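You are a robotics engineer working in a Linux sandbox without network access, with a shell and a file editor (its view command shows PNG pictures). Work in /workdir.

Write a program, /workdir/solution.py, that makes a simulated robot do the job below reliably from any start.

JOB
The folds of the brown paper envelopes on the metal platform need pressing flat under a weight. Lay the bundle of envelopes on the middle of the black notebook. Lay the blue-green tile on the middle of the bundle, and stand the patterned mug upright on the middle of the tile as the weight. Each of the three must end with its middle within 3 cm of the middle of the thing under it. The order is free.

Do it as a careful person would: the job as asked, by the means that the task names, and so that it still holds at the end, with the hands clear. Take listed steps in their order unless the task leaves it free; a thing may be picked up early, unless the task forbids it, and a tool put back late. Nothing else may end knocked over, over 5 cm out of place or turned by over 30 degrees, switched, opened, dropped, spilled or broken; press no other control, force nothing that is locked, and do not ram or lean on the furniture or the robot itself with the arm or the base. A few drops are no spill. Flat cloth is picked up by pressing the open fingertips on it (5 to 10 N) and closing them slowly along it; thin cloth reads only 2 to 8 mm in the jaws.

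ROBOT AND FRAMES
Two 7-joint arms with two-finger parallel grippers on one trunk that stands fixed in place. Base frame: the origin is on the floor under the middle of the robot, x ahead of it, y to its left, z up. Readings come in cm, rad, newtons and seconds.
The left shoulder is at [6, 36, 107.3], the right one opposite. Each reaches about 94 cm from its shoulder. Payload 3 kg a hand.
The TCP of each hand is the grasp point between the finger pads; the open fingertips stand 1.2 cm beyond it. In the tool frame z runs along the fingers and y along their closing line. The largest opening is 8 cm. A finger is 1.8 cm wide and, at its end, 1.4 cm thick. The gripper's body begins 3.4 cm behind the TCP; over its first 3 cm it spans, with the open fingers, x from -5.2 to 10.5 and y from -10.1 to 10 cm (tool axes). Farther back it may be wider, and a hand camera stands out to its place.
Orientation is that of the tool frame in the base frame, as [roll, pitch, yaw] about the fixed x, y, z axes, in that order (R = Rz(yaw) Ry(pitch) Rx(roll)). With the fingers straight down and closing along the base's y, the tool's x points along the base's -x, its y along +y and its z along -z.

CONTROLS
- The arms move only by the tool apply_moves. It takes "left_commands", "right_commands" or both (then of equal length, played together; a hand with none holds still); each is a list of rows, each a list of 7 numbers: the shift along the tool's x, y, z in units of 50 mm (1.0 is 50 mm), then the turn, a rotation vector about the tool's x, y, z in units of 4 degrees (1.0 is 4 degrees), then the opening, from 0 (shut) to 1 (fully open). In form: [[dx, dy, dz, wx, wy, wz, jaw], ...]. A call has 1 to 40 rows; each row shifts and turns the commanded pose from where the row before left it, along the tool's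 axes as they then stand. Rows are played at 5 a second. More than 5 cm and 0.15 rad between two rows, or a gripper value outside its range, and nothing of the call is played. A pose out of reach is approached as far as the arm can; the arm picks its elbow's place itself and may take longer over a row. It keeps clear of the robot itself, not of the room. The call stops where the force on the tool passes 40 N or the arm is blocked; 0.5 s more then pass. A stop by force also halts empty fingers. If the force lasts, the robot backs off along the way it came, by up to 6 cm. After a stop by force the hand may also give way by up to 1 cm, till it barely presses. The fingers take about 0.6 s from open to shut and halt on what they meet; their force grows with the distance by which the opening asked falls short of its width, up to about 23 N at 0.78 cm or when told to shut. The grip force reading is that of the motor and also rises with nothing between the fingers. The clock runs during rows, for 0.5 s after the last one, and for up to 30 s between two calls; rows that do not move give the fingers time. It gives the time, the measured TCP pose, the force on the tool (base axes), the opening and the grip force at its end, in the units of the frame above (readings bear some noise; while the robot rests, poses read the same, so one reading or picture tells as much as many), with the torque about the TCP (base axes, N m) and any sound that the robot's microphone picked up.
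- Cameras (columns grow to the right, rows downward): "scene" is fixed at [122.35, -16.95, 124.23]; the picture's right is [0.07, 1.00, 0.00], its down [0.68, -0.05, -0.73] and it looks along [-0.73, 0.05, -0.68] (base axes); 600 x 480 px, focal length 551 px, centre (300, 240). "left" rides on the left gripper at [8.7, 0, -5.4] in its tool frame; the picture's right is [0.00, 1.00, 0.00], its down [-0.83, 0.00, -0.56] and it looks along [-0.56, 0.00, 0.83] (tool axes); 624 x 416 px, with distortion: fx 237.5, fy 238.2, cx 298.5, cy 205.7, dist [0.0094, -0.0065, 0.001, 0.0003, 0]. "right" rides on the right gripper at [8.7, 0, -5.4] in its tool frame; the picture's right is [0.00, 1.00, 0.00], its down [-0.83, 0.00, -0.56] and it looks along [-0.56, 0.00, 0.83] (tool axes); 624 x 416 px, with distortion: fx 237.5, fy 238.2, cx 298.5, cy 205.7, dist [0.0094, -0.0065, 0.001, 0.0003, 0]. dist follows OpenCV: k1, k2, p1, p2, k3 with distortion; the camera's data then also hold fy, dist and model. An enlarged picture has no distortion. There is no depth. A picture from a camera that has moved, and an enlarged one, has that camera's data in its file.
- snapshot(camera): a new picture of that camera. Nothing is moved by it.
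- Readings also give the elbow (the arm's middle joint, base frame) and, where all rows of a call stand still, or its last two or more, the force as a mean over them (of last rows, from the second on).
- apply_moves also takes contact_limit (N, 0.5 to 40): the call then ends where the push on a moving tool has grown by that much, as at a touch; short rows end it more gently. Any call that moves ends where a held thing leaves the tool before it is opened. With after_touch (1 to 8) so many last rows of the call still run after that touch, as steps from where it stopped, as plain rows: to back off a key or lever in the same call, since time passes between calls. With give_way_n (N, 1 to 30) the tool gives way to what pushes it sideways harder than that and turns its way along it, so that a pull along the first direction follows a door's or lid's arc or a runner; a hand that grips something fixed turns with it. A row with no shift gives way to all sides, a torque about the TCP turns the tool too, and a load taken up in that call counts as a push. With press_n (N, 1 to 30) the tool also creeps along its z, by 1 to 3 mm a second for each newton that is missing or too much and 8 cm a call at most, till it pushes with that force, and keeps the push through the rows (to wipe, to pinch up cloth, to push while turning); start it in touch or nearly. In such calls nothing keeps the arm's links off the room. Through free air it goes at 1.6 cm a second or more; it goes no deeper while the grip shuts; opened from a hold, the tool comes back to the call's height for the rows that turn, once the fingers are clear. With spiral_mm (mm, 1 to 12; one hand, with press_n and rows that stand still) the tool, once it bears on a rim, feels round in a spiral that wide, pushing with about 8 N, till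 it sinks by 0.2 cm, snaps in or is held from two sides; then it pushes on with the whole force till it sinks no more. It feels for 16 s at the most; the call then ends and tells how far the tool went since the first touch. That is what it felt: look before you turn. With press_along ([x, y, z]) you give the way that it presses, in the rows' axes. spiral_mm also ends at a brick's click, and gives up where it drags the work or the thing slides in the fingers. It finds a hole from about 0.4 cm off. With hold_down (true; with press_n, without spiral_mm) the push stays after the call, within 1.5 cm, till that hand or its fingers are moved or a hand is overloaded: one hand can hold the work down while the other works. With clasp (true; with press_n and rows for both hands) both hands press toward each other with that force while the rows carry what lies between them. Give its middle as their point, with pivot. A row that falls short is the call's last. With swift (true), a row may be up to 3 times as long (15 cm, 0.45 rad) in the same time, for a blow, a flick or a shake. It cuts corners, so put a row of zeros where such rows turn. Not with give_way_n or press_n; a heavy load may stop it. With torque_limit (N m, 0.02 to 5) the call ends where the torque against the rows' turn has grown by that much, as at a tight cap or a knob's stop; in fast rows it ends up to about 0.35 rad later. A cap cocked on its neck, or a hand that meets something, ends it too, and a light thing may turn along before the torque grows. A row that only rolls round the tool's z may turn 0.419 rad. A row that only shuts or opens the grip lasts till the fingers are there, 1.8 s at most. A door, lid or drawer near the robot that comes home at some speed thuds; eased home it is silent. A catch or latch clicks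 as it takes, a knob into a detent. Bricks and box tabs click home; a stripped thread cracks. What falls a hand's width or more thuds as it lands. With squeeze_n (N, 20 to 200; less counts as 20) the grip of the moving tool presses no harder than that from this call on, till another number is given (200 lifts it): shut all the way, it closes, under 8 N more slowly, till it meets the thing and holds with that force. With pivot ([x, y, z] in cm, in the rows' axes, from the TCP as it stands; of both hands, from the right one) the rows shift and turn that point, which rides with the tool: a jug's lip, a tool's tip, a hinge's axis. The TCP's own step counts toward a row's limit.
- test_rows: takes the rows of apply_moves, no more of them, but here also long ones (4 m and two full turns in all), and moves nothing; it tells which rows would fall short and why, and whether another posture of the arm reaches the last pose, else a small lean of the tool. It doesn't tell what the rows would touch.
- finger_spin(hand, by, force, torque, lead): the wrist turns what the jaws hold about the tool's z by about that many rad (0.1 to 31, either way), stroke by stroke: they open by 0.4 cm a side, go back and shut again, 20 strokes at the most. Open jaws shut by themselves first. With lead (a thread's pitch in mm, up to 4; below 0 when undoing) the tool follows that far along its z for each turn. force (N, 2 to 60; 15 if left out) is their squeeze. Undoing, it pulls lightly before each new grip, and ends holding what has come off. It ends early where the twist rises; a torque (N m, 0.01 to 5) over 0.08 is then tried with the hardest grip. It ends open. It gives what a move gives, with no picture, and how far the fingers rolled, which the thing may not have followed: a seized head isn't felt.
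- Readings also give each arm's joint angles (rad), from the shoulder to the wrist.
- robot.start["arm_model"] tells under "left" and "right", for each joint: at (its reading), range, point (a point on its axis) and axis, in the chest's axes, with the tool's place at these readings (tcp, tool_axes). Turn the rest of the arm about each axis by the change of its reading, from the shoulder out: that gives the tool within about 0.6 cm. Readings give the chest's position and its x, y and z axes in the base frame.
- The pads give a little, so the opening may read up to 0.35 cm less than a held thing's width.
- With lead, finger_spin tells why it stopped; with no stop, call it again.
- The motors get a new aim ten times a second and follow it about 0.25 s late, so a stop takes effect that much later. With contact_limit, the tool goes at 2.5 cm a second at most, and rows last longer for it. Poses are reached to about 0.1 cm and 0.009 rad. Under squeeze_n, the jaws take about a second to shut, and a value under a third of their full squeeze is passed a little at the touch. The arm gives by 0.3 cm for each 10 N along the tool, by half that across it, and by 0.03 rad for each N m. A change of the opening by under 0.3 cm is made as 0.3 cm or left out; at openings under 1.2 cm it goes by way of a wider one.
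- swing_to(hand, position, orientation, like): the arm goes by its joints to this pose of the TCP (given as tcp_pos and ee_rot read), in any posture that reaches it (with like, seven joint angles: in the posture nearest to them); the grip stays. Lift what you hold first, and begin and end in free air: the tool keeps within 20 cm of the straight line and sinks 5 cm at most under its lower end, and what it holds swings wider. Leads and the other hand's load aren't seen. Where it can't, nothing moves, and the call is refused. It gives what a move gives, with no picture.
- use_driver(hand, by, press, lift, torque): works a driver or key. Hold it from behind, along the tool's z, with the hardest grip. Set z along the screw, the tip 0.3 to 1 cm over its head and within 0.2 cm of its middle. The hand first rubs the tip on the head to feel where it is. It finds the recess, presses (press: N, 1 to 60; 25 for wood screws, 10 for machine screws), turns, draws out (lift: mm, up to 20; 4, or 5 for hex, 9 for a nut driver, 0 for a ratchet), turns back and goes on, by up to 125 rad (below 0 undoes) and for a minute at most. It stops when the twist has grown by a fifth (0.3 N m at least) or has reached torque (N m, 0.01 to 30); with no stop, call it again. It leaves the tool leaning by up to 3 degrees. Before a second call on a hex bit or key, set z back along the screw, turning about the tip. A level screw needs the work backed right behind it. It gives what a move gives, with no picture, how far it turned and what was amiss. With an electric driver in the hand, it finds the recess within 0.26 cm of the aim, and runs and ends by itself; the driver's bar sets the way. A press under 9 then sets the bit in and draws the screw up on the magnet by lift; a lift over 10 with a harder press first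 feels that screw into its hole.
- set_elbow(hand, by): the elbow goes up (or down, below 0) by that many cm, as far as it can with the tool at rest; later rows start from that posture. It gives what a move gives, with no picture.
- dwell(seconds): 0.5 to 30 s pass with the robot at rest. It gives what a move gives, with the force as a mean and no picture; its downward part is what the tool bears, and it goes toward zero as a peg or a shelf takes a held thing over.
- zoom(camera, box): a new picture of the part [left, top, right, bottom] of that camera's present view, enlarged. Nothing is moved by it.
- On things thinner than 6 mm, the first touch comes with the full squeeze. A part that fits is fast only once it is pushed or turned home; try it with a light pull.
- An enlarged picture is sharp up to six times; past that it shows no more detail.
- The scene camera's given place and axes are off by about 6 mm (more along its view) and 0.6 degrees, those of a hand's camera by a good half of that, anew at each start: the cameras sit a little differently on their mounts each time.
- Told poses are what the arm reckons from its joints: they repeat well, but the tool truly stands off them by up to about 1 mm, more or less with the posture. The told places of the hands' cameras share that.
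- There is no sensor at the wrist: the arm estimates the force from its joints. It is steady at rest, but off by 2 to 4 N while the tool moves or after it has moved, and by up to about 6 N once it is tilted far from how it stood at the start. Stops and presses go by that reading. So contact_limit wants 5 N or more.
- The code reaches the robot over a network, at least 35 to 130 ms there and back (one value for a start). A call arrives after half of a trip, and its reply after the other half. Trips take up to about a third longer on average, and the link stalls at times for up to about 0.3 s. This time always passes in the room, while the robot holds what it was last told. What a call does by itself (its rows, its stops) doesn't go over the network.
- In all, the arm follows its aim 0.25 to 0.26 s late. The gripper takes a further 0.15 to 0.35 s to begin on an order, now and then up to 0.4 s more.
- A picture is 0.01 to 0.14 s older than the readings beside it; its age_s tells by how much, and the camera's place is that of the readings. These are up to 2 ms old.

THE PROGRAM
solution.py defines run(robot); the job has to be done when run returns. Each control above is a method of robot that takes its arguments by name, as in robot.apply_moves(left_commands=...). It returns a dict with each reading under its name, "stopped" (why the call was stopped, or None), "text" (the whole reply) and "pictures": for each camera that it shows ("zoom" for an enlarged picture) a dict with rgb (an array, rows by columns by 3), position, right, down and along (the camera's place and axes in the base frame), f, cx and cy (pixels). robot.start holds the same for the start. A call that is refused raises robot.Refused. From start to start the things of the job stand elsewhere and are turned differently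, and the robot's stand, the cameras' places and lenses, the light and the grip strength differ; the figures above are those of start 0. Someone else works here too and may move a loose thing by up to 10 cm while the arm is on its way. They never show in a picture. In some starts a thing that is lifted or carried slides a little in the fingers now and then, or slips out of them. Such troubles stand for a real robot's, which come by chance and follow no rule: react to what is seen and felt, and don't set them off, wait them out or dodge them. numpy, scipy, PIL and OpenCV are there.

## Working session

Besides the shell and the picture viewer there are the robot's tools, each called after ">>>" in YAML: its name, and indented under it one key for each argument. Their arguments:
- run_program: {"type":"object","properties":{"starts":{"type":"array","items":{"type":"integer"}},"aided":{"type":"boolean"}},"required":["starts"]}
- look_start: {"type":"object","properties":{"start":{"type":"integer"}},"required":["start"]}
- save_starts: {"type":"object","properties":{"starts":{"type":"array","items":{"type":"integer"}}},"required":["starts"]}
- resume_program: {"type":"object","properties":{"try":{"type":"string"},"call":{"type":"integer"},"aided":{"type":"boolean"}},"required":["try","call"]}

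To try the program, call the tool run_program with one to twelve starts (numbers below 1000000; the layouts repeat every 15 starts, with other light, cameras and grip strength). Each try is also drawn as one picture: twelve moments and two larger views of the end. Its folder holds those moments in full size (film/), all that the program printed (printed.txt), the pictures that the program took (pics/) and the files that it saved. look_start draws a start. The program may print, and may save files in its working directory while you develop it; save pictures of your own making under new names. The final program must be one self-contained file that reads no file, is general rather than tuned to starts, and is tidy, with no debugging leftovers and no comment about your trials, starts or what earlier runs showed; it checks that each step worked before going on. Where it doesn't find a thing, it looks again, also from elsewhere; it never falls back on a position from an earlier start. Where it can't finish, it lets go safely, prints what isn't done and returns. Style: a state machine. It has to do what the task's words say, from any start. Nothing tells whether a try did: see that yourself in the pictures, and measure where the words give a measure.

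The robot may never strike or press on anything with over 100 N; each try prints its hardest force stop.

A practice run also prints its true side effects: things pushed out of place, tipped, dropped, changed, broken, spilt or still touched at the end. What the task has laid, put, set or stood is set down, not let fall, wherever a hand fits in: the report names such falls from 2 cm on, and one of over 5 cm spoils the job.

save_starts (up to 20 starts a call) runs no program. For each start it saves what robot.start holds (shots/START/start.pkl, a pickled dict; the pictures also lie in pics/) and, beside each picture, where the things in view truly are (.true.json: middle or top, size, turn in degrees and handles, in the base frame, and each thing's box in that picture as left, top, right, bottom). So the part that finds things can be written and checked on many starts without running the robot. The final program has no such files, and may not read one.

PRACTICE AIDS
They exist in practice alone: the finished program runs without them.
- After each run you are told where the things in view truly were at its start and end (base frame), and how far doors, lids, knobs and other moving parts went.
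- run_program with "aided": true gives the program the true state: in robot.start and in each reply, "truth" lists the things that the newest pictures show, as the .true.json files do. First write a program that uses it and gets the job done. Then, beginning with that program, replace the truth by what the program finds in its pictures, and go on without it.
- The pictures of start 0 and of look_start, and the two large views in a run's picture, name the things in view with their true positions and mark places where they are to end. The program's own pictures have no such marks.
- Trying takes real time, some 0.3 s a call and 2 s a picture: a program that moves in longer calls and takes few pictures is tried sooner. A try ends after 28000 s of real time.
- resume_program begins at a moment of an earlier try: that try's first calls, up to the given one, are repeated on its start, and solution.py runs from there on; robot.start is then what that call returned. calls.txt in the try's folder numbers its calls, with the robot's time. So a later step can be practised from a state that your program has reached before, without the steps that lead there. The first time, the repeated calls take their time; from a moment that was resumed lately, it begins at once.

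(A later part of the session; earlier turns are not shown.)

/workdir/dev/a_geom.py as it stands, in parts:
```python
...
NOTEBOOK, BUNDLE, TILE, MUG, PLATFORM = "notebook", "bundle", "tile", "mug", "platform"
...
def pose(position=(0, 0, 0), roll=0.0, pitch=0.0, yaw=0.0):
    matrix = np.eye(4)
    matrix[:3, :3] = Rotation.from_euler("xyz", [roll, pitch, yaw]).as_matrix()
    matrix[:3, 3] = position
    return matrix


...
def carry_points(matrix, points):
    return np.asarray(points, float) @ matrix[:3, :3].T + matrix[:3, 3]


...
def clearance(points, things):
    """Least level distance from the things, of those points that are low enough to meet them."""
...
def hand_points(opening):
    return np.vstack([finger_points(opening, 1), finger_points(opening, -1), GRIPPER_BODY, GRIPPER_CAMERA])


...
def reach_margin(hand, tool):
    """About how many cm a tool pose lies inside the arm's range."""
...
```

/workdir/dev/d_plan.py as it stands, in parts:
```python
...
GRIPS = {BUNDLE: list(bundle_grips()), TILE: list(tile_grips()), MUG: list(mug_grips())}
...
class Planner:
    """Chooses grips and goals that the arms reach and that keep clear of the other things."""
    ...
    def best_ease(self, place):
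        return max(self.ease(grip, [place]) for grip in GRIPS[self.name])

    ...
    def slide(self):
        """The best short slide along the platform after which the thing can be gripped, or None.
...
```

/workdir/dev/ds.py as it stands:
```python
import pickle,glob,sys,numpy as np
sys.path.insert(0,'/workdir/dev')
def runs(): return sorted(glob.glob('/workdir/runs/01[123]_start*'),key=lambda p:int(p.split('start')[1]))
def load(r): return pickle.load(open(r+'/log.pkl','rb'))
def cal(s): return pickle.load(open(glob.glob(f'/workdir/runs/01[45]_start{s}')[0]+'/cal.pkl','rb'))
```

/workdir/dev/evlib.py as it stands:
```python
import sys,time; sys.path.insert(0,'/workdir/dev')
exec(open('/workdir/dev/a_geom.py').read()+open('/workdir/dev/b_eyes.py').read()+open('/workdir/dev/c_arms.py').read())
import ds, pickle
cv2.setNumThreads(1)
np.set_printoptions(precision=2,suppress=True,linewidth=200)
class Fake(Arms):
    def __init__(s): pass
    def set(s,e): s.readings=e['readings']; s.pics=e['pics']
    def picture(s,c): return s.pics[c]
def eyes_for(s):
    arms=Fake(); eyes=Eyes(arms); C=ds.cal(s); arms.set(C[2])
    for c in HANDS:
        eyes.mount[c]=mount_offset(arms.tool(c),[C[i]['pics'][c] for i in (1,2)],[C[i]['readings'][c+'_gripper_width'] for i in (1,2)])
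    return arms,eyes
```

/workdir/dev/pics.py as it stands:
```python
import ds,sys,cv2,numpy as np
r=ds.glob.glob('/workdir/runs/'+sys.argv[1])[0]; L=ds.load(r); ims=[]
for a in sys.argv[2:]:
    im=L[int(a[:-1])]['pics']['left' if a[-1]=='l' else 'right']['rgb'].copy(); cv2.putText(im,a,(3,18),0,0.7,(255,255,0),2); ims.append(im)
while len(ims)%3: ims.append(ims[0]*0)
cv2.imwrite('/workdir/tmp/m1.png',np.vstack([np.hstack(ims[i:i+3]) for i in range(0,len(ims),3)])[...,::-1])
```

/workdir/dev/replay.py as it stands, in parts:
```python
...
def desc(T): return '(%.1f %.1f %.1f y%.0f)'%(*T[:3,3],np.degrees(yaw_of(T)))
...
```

```bash
cd /workdir/runs; sed -n '/t=226/,/t=276/p' 024_start0/trace.txt | cut -c1-200; echo; sed -n '/choose\] t=124/,/choose\] t=160/p;/choose\] t=204/,/choose\] t=347/p' 024_start1/trace.txt | sed -E 's/ rim.*//' | cut -c1-200; cd ../dev; python pics.py 024_start0 35r 36r 37r 38r 39r 39l
```

```text
[survey] t=226 cpu=0.6 -> choose
[choose] t=226 cpu=0.3 -> approach tile ('right',) carry goal(53.6 8.6 59.5 y40 t0) score 6.7 (76.8 -19.9 58.4 y-136 t20)
    look32 t(77.2 -19.7 56.8 y44 t0) m= rim 0.86@42 0.35@28
    look33 t(77.2 -19.7 56.8 y44 t0) m= rim 0.87@42 0.00@3
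    look34 t(77.2 -19.7 56.8 y44 t0) m= rim 0.87@42 0.00@70
    look35 t(77.2 -19.7 56.8 y44 t0) m= rim 0.87@42 0.00@70
[approach] t=239 cpu=1.2 -> grip
      r [76.87, -19.96, 59.85] F[-0.1, 1.2, -0.1] w8.02   
      r [76.88, -19.99, 59.63] F[-0.6, 1.0, -0.5] w8.02   
      r [76.88, -20.06, 58.29] F[-0.4, -0.3, -0.2] w8.02  stopped in row 12 (right hand): TOUCH 
      r [76.89, -19.95, 58.3] F[-0.5, -1.6, 0.0] w8.02   
      r [76.89, -19.95, 58.3] F[0.2, -0.8, 0.1] w7.49   
[grip] t=248 cpu=0.0 -> carry
      r [76.92, -19.96, 61.9] F[-0.5, -0.9, -4.6] w7.49   
    look36 b= m= rim 0.86@42 0.00@70
      r [70.94, -12.85, 61.91] F[0.9, -1.3, -0.6] w7.49   
    look37 b= m= rim 0.86@42 0.00@61
      r [65.09, -5.81, 61.85] F[-0.6, -0.1, -3.1] w7.49   
    look38 b= m= rim 0.86@42 0.00@51
      r [59.25, 1.2, 61.83] F[0.3, -1.0, -4.0] w7.45   
    look39 b={OFF 0.8 -0.6 0.0 y-6 t0} m= rim 0.87@42 0.00@42
      r [53.3, 8.36, 61.78] F[0.5, -0.6, -2.7] w7.45   
[carry] t=263 cpu=1.2 -> set_down
      r [53.39, 8.39, 61.55] F[-0.7, 0.0, -1.4] w7.45  stopped in row 6 (right hand): TOUCH 
      r [53.3, 8.34, 61.56] F[-0.8, -0.5, -0.7] w7.45  stopped in row 3 (right hand): TOUCH 
[set_down] t=266 cpu=0.0 -> release
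[release] t=268 cpu=0.0 -> withdraw
[withdraw] t=272 cpu=0.0 -> survey
    look40 n(53.8 8.3 56.8 y-45 t0) b(50.0 10.4 58.1 y54 t0) t(53.8 8.5 59.5 y40 t0) m= rim 0.89@31 0.37@33 handle 3.5/0.8
[survey] t=276 cpu=0.6 -> choose

[choose] t=124 cpu=0.1 -> approach bundle ('left', 'right') carry goal(52.1 2.8 58.1 y25 t0) score 7.6 (60.3 11.7 59.5 y73 t8) (46.1 -8.0 59.5 y-107 t8)
    look17 b(53.5 1.6 58.1 y29 t0) m?
    look18 b(53.8 1.6 58.1 y30 t0) m?
    look19 b(53.5 1.2 58.1 y31 t0) m?
    look20 b(54.1 1.5 58.1 y31 t0){OFF 0.8 -0.1 0.0 y3 t0} m?
[approach] t=135 cpu=1.4 -> grip
      l [60.84, 12.73, 61.64] F[-0.8, 0.1, 1.4] w2.96 | r [47.39, -9.85, 61.7] F[0.6, 0.6, 0.3] w3.00 sq -0.6 span 26.28  
      l [60.93, 12.64, 61.45] F[-0.3, -1.0, 1.2] w2.96 | r [47.46, -9.82, 61.45] F[0.7, 0.1, -0.2] w3.00 sq -0.7 span 26.19  
      l [60.74, 12.7, 59.27] F[-1.3, -0.4, 0.2] w2.96 | r [47.41, -9.75, 59.4] F[-1.1, 1.3, 1.5] w3.00 sq -0.8 span 26.11 stopped in row 16 (right hand): TOUCH 
      l [60.87, 12.69, 59.45] F[-1.5, -0.5, 0.5] w2.96 | r [47.5, -9.85, 59.47] F[-0.7, -0.2, 0.7] w3.00 sq -0.3 span 26.21  
      l [60.69, 11.88, 59.45] F[-1.5, 0.2, 0.0] w2.96 | r [47.64, -9.05, 59.45] F[-1.2, 0.2, 1.9] w3.00 sq -0.1 span 24.67  
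      l [59.32, 9.68, 59.48] F[0.3, -0.3, 0.0] w2.96 | r [49.16, -6.76, 59.58] F[0.2, -0.4, 3.9] w3.00 sq 0.1 span 19.33  
      l [57.97, 7.51, 59.5] F[-1.9, 0.7, 1.1] w2.96 | r [50.42, -4.71, 59.57] F[-1.4, -1.6, 4.6] w3.00 sq 0.9 span 14.36  
      l [57.43, 6.56, 59.72] F[3.1, 9.3, 3.7] w2.96 | r [51.04, -3.79, 59.59] F[-6.8, -11.1, 10.1] w2.98 sq 11.2 span 12.16  
[grip] t=150 cpu=0.0 -> release
[release] t=151 cpu=0.0 -> withdraw
[withdraw] t=156 cpu=0.0 -> survey
    look21 n(47.2 11.7 56.8 y-35 t0) b(61.0 -0.1 57.6 y-10 t4) t(73.7 -24.5 56.8 y45 t0) m=
[survey] t=160 cpu=0.5 -> choose
INJECT 11.104462323575982 (56.8 6.1 58.1 y-105 t0)
[choose] t=160 cpu=0.0 -> approach bundle ('left', 'right') carry goal(56.8 6.1 58.1 y-105 t0) score 3.0 (51.3 7.1 59.8 y125 t5) (70.8 -7.3 58.3 y-55 t12)
[choose] t=204 cpu=0.1 -> approach bundle ('left', 'right') carry goal(47.2 11.7 58.1 y-104 t0) score 7.5 (63.5 15.6 59.5 y30 t8) (47.6 -2.7 59.5 y-150 t8)
    look29 b(55.9 6.3 58.1 y-106 t0) m(39.8 22.2 57.7 y-145 t15){OFF 1.2 -2.2 0.5 y88 t15}
[approach] t=211 cpu=0.4 -> withdraw
[withdraw] t=211 cpu=0.0 -> survey
    look30 n(47.3 11.9 56.8 y-33 t0) b(55.5 6.5 58.1 y-105 t0) t(73.8 -24.4 56.8 y45 t0) m(37.0 22.6 56.8 y125 t0)
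[survey] t=218 cpu=0.6 -> find_handle
    look31 m(37.2 22.3 56.8 y125 t0)
[find_handle] t=232 cpu=0.3 -> choose
[choose] t=232 cpu=0.1 -> approach bundle ('left', 'right') carry goal(47.3 11.9 58.1 y-113 t0) score 7.4 (63.5 15.7 59.5 y30 t8) (47.5 -2.7 59.5 y-150 t8)
    look32 b(55.8 6.3 58.1 y-105 t0) m(39.6 22.1 57.7 y-140 t16){OFF 1.1 -2.4 0.5 y93 t16}
[approach] t=238 cpu=0.4 -> withdraw
[withdraw] t=238 cpu=0.0 -> survey
    look33 n(47.3 11.6 56.8 y-35 t0) b(55.5 6.5 58.1 y-104 t0) t(73.7 -24.5 56.8 y45 t0) m(37.0 22.6 56.8 y125 t0)
[survey] t=245 cpu=0.6 -> find_handle
    look34 m(37.0 22.2 56.8 y125 t0)
[find_handle] t=260 cpu=0.3 -> choose
[choose] t=260 cpu=0.1 -> approach bundle ('left', 'right') carry goal(47.3 11.6 58.1 y-105 t0) score 7.5 (63.4 15.7 59.5 y31 t8) (47.6 -2.7 59.5 y-149 t8)
    look35 b(55.8 6.3 58.1 y-106 t0) m=
    look36 b(55.8 6.3 58.1 y-105 t0) m?
    look37 b(55.7 5.9 58.1 y-106 t0) m?
    look38 b(55.9 6.4 58.1 y-105 t0) m?
[approach] t=270 cpu=1.2 -> grip
      l [64.8, 15.98, 61.6] F[-0.3, 0.2, 0.6] w2.96 | r [47.05, -3.3, 61.53] F[0.0, -0.6, -0.1] w3.02 sq 0.2 span 26.21  
      l [64.8, 15.98, 61.48] F[-0.5, 0.2, 0.7] w2.96 | r [47.02, -3.23, 61.46] F[0.1, 0.5, -1.0] w3.02 sq -0.3 span 26.18  
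      l [64.81, 15.94, 59.15] F[-0.6, 1.2, 0.2] w2.96 | r [47.06, -3.24, 59.24] F[0.7, 0.2, 0.1] w3.02 sq -0.1 span 26.13  
      l [64.79, 15.91, 59.52] F[-0.7, 0.9, -0.4] w2.96 | r [46.99, -3.29, 59.39] F[0.7, 1.0, -0.4] w3.02 sq -0.5 span 26.18  
      l [64.13, 15.56, 59.51] F[0.2, 1.4, 0.7] w2.96 | r [47.69, -2.83, 59.42] F[-0.3, -0.4, 1.0] w3.04 sq 0.8 span 24.67  
      l [64.0, 15.53, 59.5] F[4.7, 8.6, 0.1] w3.07 | r [47.84, -2.74, 59.29] F[-4.6, -8.1, 1.3] w3.13 sq 9.3 span 24.39  
[grip] t=281 cpu=0.0 -> carry
      l [64.01, 15.51, 60.42] F[4.8, 10.2, -0.6] w3.07 | r [47.96, -2.83, 60.13] F[-5.2, -9.4, -0.5] w3.15 sq 10.7 span 24.37  
    look39 n? m?
      l [59.61, 18.1, 60.36] F[4.8, 9.2, -1.8] w3.07 | r [43.56, -0.24, 60.13] F[-5.1, -8.6, -0.3] w3.15 sq 9.9 span 24.37  
    look40 n(29.7 6.6 56.8 y15 t0){OFF -17.6 -5.0 -0.0 y50 t0} m?
      l [64.0, 15.54, 60.44] F[5.0, 10.6, -0.1] w3.07 | r [47.88, -2.74, 60.11] F[-5.8, -8.4, -0.6] w3.15 sq 10.7 span 24.37  
[carry] t=286 cpu=0.7 -> set_down
      l [64.08, 15.53, 59.44] F[-0.1, 1.3, 1.0] w2.98 | r [48.06, -2.86, 59.23] F[-0.6, -1.2, 0.7] w3.04 sq 1.1 span 24.39 stopped in row 9 (right hand): TOUCH 
      l [64.06, 15.55, 58.22] F[-0.9, 1.2, 0.0] w2.96 | r [48.02, -2.73, 58.21] F[0.9, 0.7, 0.0] w3.02 sq -0.4 span 24.32 stopped in row 10 (right hand): TOUCH 
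[set_down] t=291 cpu=0.0 -> release
[release] t=292 cpu=0.0 -> withdraw
[withdraw] t=297 cpu=0.0 -> survey
    look41 n(47.3 11.8 56.8 y-34 t0) b(56.4 6.9 58.1 y-105 t0){OFF 0.5 0.6 0.0 y-1 t0} t(73.8 -24.5 56.8 y45 t0) m(37.0 22.6 56.8 y125 t0)
[survey] t=303 cpu=0.6 -> choose
[choose] t=303 cpu=0.1 -> approach bundle ('left', 'right') carry goal(47.3 11.8 58.1 y-104 t0) score 7.5 (64.3 16.1 59.5 y30 t8) (48.4 -2.3 59.5 y-150 t8)
    look42 b(56.0 6.4 58.1 y-105 t0) m=
    look43 b(56.0 6.3 58.1 y-105 t0) m?
    look44 b(56.1 6.4 58.1 y-105 t0) m?
    look45 b(56.0 6.2 58.1 y-105 t0) m?
[approach] t=314 cpu=1.3 -> grip
      l [64.83, 15.96, 61.68] F[-0.7, 0.1, 0.2] w3.02 | r [47.18, -3.41, 61.72] F[0.3, -0.2, -0.2] w3.00 sq -0.2 span 26.21  
      l [64.8, 15.9, 61.38] F[-0.2, 0.7, -0.3] w3.02 | r [47.21, -3.45, 61.4] F[1.7, -0.1, 0.6] w3.00 sq -0.3 span 26.15  
      l [64.84, 15.9, 59.11] F[0.0, -0.3, 0.1] w3.02 | r [47.15, -3.48, 59.17] F[-0.6, 0.1, 0.3] w3.00 sq 0.1 span 26.24  
      l [64.81, 15.87, 59.54] F[0.2, 0.8, -0.7] w3.02 | r [47.25, -3.45, 59.43] F[-0.4, 0.9, 0.0] w3.00 sq 0.2 span 26.11  
      l [64.16, 15.44, 59.53] F[-0.4, 1.0, 0.3] w3.02 | r [47.92, -3.05, 59.39] F[-0.8, 0.6, -0.1] w3.00 sq 0.3 span 24.61  
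      l [64.02, 15.48, 59.65] F[5.4, 9.5, -1.2] w3.11 | r [48.19, -2.97, 59.35] F[-4.5, -9.7, 1.6] w2.88 sq 10.5 span 24.31  
[grip] t=325 cpu=0.0 -> carry
      l [64.08, 15.52, 60.48] F[5.1, 9.6, -1.6] w3.11 | r [48.19, -2.92, 60.19] F[-6.0, -7.3, -0.1] w2.86 sq 10.0 span 24.34  
    look46 n? m?
      l [59.65, 18.23, 60.54] F[5.7, 9.1, 1.2] w3.11 | r [43.8, -0.3, 60.1] F[-5.5, -9.8, -0.5] w2.81 sq 10.8 span 24.39  
    look47 n(32.5 10.4 56.8 y-79 t0){OFF -14.8 -1.2 -0.0 y-44 t0} m?
      l [64.06, 15.53, 60.45] F[4.5, 10.3, -1.2] w3.11 | r [48.15, -2.94, 60.14] F[-6.5, -8.7, -0.1] w2.77 sq 10.8 span 24.38  
[carry] t=330 cpu=0.7 -> set_down
      l [64.15, 15.62, 59.58] F[0.6, 2.5, 0.7] w3.04 | r [48.14, -3.05, 59.36] F[-2.3, -1.4, 1.5] w2.37 sq 2.4 span 24.60 stopped in row 8 (right hand): TOUCH 
      l [64.04, 15.47, 58.39] F[-0.1, 0.9, 0.2] w3.02 | r [48.23, -2.87, 58.2] F[-0.5, 0.6, 0.8] w3.02 sq 0.2 span 24.21 stopped in row 10 (right hand): TOUCH 
[set_down] t=335 cpu=0.0 -> release
[release] t=337 cpu=0.0 -> withdraw
[withdraw] t=341 cpu=0.0 -> survey
    look48 n(47.3 11.7 56.8 y-35 t0) b(56.5 6.7 58.1 y-104 t0) t(73.8 -24.5 56.8 y45 t0) m(37.0 22.2 56.8 y126 t0)
[survey] t=347 cpu=0.6 -> choose
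[choose] t=347 cpu=0.1 -> approach bundle ('left', 'right') carry goal(47.3 11.7 58.1 y-105 t0) score 7.5 (64.4 16.0 59.5 y31 t8) (48.7 -2.5 59.5 y-149 t8)
```

View /workdir/tmp/m1.png

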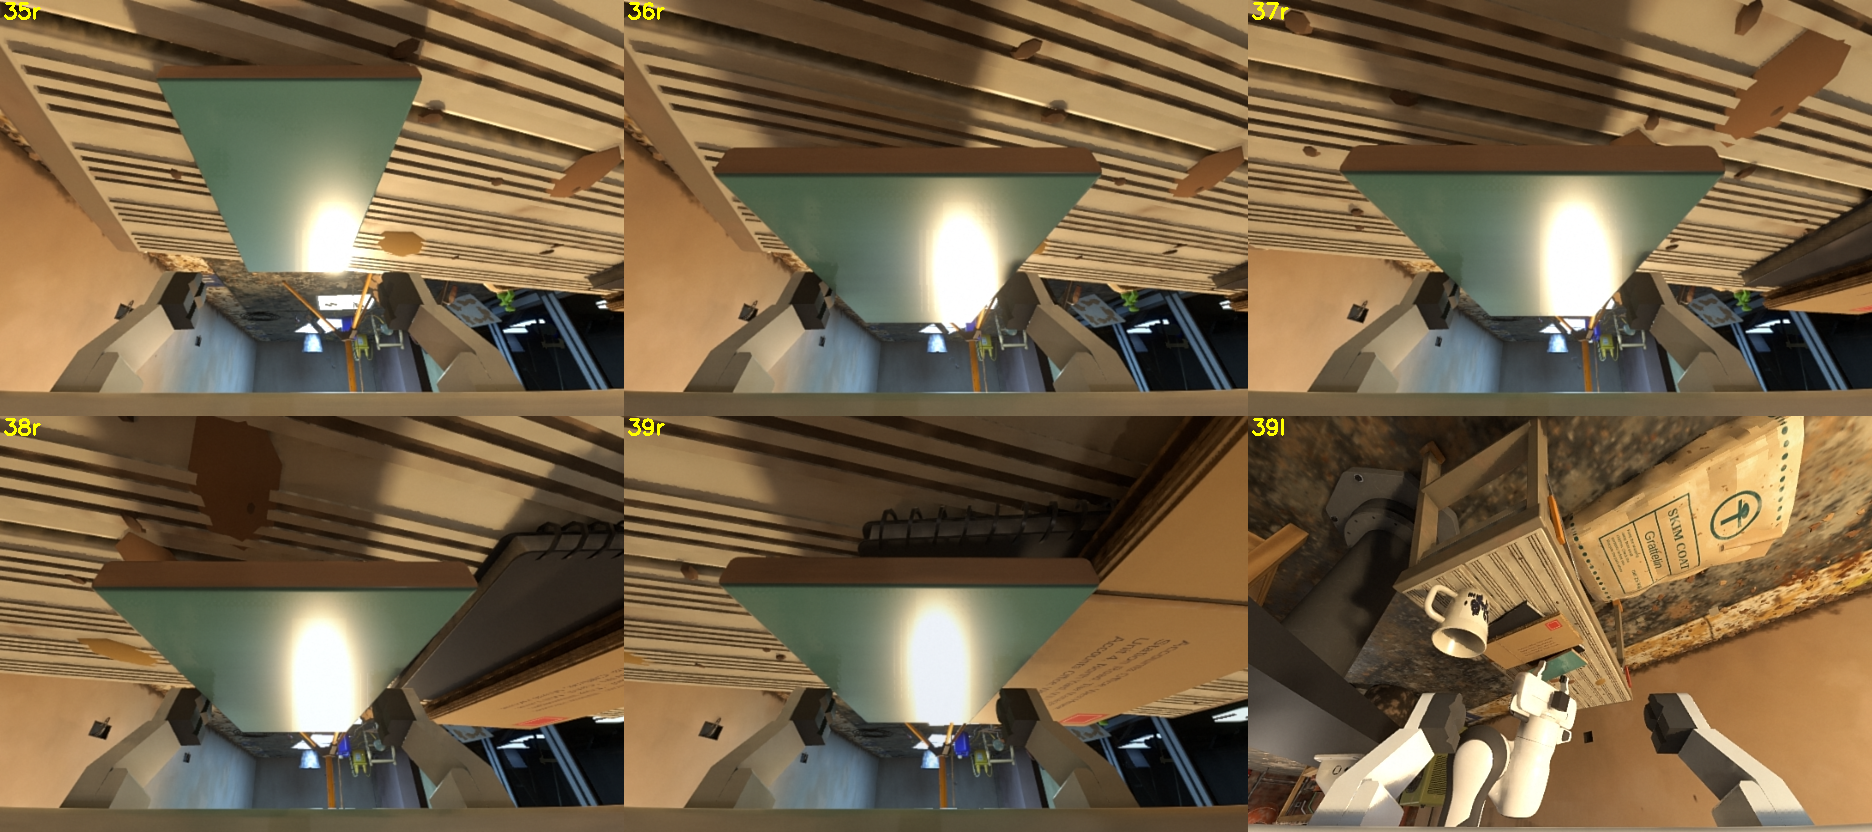

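```bash
cd /workdir/dev; cat > tilt0.py <<'E'
exec(open('/workdir/dev/replay.py').read().split("if __name__")[0])
for r in sorted(glob.glob('/workdir/runs/'+sys.argv[1])):
    L=ds.load(r); out=[]
    for e in L:
        if e['state']=='carry' and TILE in e['truth'] and abs(e['readings']['right_gripper_width']-7.47)<0.15:
            t=e['truth'][TILE]; T=pose(e['readings']['right_tcp_pos'],*e['readings']['right_ee_rot'])
            out.append('lean%.0f z%.1f t%.0f'%(np.degrees(np.arccos(-T[2,2])),t['centre'][2],t['tilt']))
    if out: print(r[14:],out)
E
python tilt0.py '02[34]*'; python tilt0.py '01[89]*'
```

```text
023_start0 ['lean20 z60.8 t0', 'lean20 z60.9 t0', 'lean20 z60.9 t0', 'lean20 z60.9 t0', 'lean20 z60.9 t0']
023_start1 ['lean0 z60.8 t0', 'lean1 z60.9 t0', 'lean1 z60.8 t0', 'lean1 z60.9 t0', 'lean1 z60.9 t0']
023_start10 ['lean0 z60.9 t0', 'lean0 z60.8 t0', 'lean0 z60.8 t0', 'lean0 z60.8 t0', 'lean0 z60.8 t0']
023_start11 ['lean0 z60.9 t0', 'lean0 z60.8 t0', 'lean0 z60.9 t0', 'lean0 z60.8 t0']
023_start12 ['lean0 z60.9 t0', 'lean0 z60.9 t0', 'lean0 z60.9 t0', 'lean0 z60.9 t0', 'lean0 z60.9 t0']
023_start14 ['lean1 z60.9 t0', 'lean0 z60.8 t0', 'lean0 z60.8 t0', 'lean0 z60.7 t1']
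023_start2 ['lean0 z60.9 t0', 'lean0 z60.9 t0', 'lean0 z60.9 t0', 'lean0 z60.9 t0']
023_start3 ['lean10 z60.8 t0', 'lean10 z60.8 t0', 'lean10 z60.8 t0', 'lean10 z60.8 t0', 'lean10 z60.9 t0']
023_start5 ['lean0 z60.8 t0', 'lean0 z60.9 t0', 'lean0 z60.9 t0', 'lean0 z61.0 t0']
023_start8 ['lean0 z60.9 t0', 'lean0 z60.9 t0', 'lean0 z60.8 t0', 'lean0 z60.9 t0']
024_start0 ['lean20 z60.8 t0', 'lean20 z60.6 t1', 'lean20 z60.6 t1', 'lean20 z60.2 t3', 'lean1 z60.9 t0', 'lean0 z60.8 t0', 'lean1 z60.8 t0', 'lean1 z60.7 t0', 'lean0 z60.8 t0', 'lean0 z60.8 t0', 'lean0 z60.8 t0', 'lean0 z60.7 t0']
024_start1 ['lean0 z60.9 t0', 'lean0 z60.8 t0', 'lean0 z60.8 t0', 'lean0 z60.8 t0', 'lean0 z60.8 t0']
024_start10 ['lean0 z60.6 t0', 'lean0 z60.6 t0', 'lean0 z60.7 t0', 'lean0 z60.6 t0', 'lean0 z60.5 t0']
024_start11 ['lean0 z60.9 t0', 'lean0 z60.9 t0', 'lean0 z60.8 t0', 'lean0 z60.8 t0']
024_start13 ['lean1 z60.6 t0', 'lean1 z60.6 t0', 'lean0 z60.6 t0', 'lean1 z60.6 t0', 'lean1 z60.7 t1']
024_start14 ['lean0 z60.6 t0', 'lean0 z60.6 t0', 'lean0 z60.6 t0', 'lean0 z60.7 t0']
024_start2 ['lean0 z60.9 t0', 'lean0 z60.8 t0', 'lean0 z60.9 t0', 'lean0 z60.9 t0']
024_start3 ['lean10 z60.9 t0', 'lean10 z60.9 t0', 'lean10 z60.9 t0', 'lean10 z60.8 t0', 'lean10 z60.9 t0']
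024_start4 ['lean0 z60.9 t0', 'lean0 z60.9 t0', 'lean0 z60.9 t0', 'lean0 z60.9 t0']
024_start5 ['lean0 z60.9 t0', 'lean0 z60.9 t0', 'lean0 z60.9 t0', 'lean0 z60.9 t0']
024_start8 ['lean0 z60.9 t0', 'lean0 z60.9 t0', 'lean0 z60.9 t0', 'lean0 z60.9 t0']
018_start11 ['lean0 z60.9 t0', 'lean0 z60.8 t0', 'lean0 z60.9 t0', 'lean0 z60.9 t0']
018_start12 ['lean0 z60.9 t0', 'lean0 z60.9 t0', 'lean0 z60.9 t0', 'lean0 z60.8 t1', 'lean10 z60.9 t0', 'lean1 z60.7 t2', 'lean1 z60.7 t2']
018_start2 ['lean0 z60.9 t0', 'lean0 z60.9 t0', 'lean0 z60.9 t0', 'lean0 z60.9 t1', 'lean0 z60.9 t0', 'lean0 z60.9 t0']
018_start3 ['lean10 z60.5 t0', 'lean10 z60.4 t0', 'lean10 z60.4 t0', 'lean10 z60.4 t0', 'lean10 z60.9 t1']
018_start5 ['lean0 z60.9 t0', 'lean0 z60.9 t0', 'lean0 z60.9 t0', 'lean0 z60.9 t0', 'lean0 z60.9 t1']
018_start8 ['lean1 z60.8 t0', 'lean0 z60.8 t0', 'lean0 z60.8 t0', 'lean0 z60.9 t1', 'lean10 z60.9 t0', 'lean10 z60.8 t1']
019_start0 ['lean20 z60.9 t0', 'lean20 z60.8 t0', 'lean20 z60.8 t0', 'lean20 z60.8 t0', 'lean0 z60.9 t0', 'lean0 z60.9 t0', 'lean0 z60.7 t3']
019_start13 ['lean0 z60.8 t0', 'lean0 z60.8 t1', 'lean0 z60.9 t0', 'lean0 z60.9 t0']
019_start4 ['lean0 z60.9 t0', 'lean0 z60.5 t0', 'lean0 z60.9 t0', 'lean0 z57.2 t0', 'lean0 z60.9 t0', 'lean0 z60.9 t0', 'lean0 z60.9 t0', 'lean0 z60.8 t0']
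019_start6 ['lean10 z60.8 t0', 'lean10 z60.9 t0', 'lean10 z60.8 t0', 'lean10 z60.9 t0', 'lean0 z60.7 t0', 'lean0 z60.7 t0', 'lean0 z60.6 t0']
019_start7 ['lean0 z60.9 t0', 'lean0 z60.8 t0', 'lean0 z60.9 t0', 'lean0 z60.9 t0', 'lean0 z60.9 t0', 'lean0 z60.8 t0', 'lean0 z60.8 t0']
019_start9 ['lean0 z60.9 t0', 'lean0 z60.9 t0', 'lean0 z60.9 t0']
```

```bash
cd /workdir/dev; export OMP_NUM_THREADS=1 OPENBLAS_NUM_THREADS=1; python replay.py 024_start1,17,b 024_start1,20,b 024_start1,40,n 024_start1,47,n; cat > plan2.py <<'E'
exec(open('/workdir/dev/replay.py').read().split("if __name__")[0]+open('/workdir/dev/d_plan.py').read())
L=ds.load('/workdir/runs/024_start7')
for i in (16,29):
    e=L[i]; P=Planner(e['pre']['platform'],e['things'],BUNDLE); print(desc(P.place),P.best_ease(P.place),P.slide())
    for g in GRIPS[BUNDLE]:
        T={h:P.place@t for h,t in g.around.items()}
        print('  ',[(desc(t),round(reach_margin(h,t),1),round(clearance(carry_points(t,hand_points(3.0)),P.others),2),round(carry_points(t,hand_points(3.0))[:,2].min(),2)) for h,t in T.items()])
E
python plan2.py
```

```text
024_start1,17,b {'bundle'} (53.5 1.6 58.1 y29) [0.96 1.   0.95 1.   0.02 0.02 0.37]
024_start1,20,b {'bundle'} (54.1 1.5 58.1 y31) [0.28 0.36 0.26 0.34 0.03 0.02 1.33]
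024_start1,40,n {'notebook'} (29.7 6.6 56.8 y15) [ 0.12  0.26  0.02  0.13  0.1  -0.01 17.7 ]
024_start1,47,n {'notebook'} (32.5 10.4 56.8 y-79) [ 0.12  0.26  0.02  0.13  0.09 -0.01 15.33]
(44.1 1.5 58.3 y42) -inf None
   [('(48.5 13.5 61.2 y86)', np.float64(21.7), 4.5, np.float64(59.68)), ('(39.5 -10.8 58.2 y-92)', np.float64(15.6), 8.07, np.float64(56.6))]
   [('(48.5 13.7 61.3 y86)', np.float64(21.5), 4.49, np.float64(59.68)), ('(39.5 -11.0 58.3 y-92)', np.float64(14.0), 8.1, np.float64(56.61))]
   [('(31.4 -1.8 58.3 y176)', np.float64(8.4), 4.55, np.float64(56.66)), ('(56.7 4.5 61.1 y-3)', np.float64(9.0), 20.66, np.float64(59.57))]
   [('(31.2 -1.8 58.4 y175)', np.float64(8.5), 4.53, np.float64(56.67)), ('(56.8 4.4 61.2 y-2)', np.float64(8.7), 21.32, np.float64(59.56))]
   [('(39.5 -10.8 58.2 y-92)', np.float64(-4.9), 8.07, np.float64(56.6)), ('(48.5 13.5 61.2 y86)', np.float64(-4.7), 4.5, np.float64(59.68))]
   [('(39.5 -11.0 58.3 y-92)', np.float64(-4.7), 8.1, np.float64(56.61)), ('(48.5 13.7 61.3 y86)', np.float64(-4.6), 4.49, np.float64(59.68))]
   [('(56.7 4.5 61.1 y-3)', np.float64(6.8), 20.66, np.float64(59.57)), ('(31.4 -1.8 58.3 y176)', np.float64(7.4), 4.55, np.float64(56.66))]
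   [('(56.8 4.4 61.2 y-2)', np.float64(7.0), 21.32, np.float64(59.56)), ('(31.2 -1.8 58.4 y175)', np.float64(7.2), 4.53, np.float64(56.67))]
(44.5 1.5 58.1 y40) -inf None
   [('(49.4 13.6 59.6 y85)', np.float64(21.4), 15.48, np.float64(58.25)), ('(39.6 -10.7 59.6 y-95)', np.float64(18.2), -1.79, np.float64(58.25))]
   [('(49.4 13.7 59.7 y85)', np.float64(21.4), 16.23, np.float64(58.25)), ('(39.6 -10.8 59.7 y-95)', np.float64(16.4), -1.72, np.float64(58.25))]
   [('(31.7 -1.4 59.6 y175)', np.float64(8.6), 11.41, np.float64(58.25)), ('(57.3 4.3 59.6 y-5)', np.float64(7.7), 3.92, np.float64(58.25))]
   [('(31.6 -1.3 59.7 y175)', np.float64(8.6), 12.13, np.float64(58.25)), ('(57.4 4.3 59.7 y-5)', np.float64(5.6), 4.36, np.float64(58.25))]
   [('(39.6 -10.7 59.6 y-95)', np.float64(-5.3), -1.79, np.float64(58.25)), ('(49.4 13.6 59.6 y85)', np.float64(-4.6), 15.48, np.float64(58.25))]
   [('(39.6 -10.8 59.7 y-95)', np.float64(-5.3), -1.72, np.float64(58.25)), ('(49.4 13.7 59.7 y85)', np.float64(-4.6), 16.23, np.float64(58.25))]
   [('(57.3 4.3 59.6 y-5)', np.float64(6.4), 3.92, np.float64(58.25)), ('(31.7 -1.4 59.6 y175)', np.float64(7.3), 11.41, np.float64(58.25))]
   [('(57.4 4.3 59.7 y-5)', np.float64(6.4), 4.36, np.float64(58.25)), ('(31.6 -1.3 59.7 y175)', np.float64(7.3), 12.13, np.float64(58.25))]
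```

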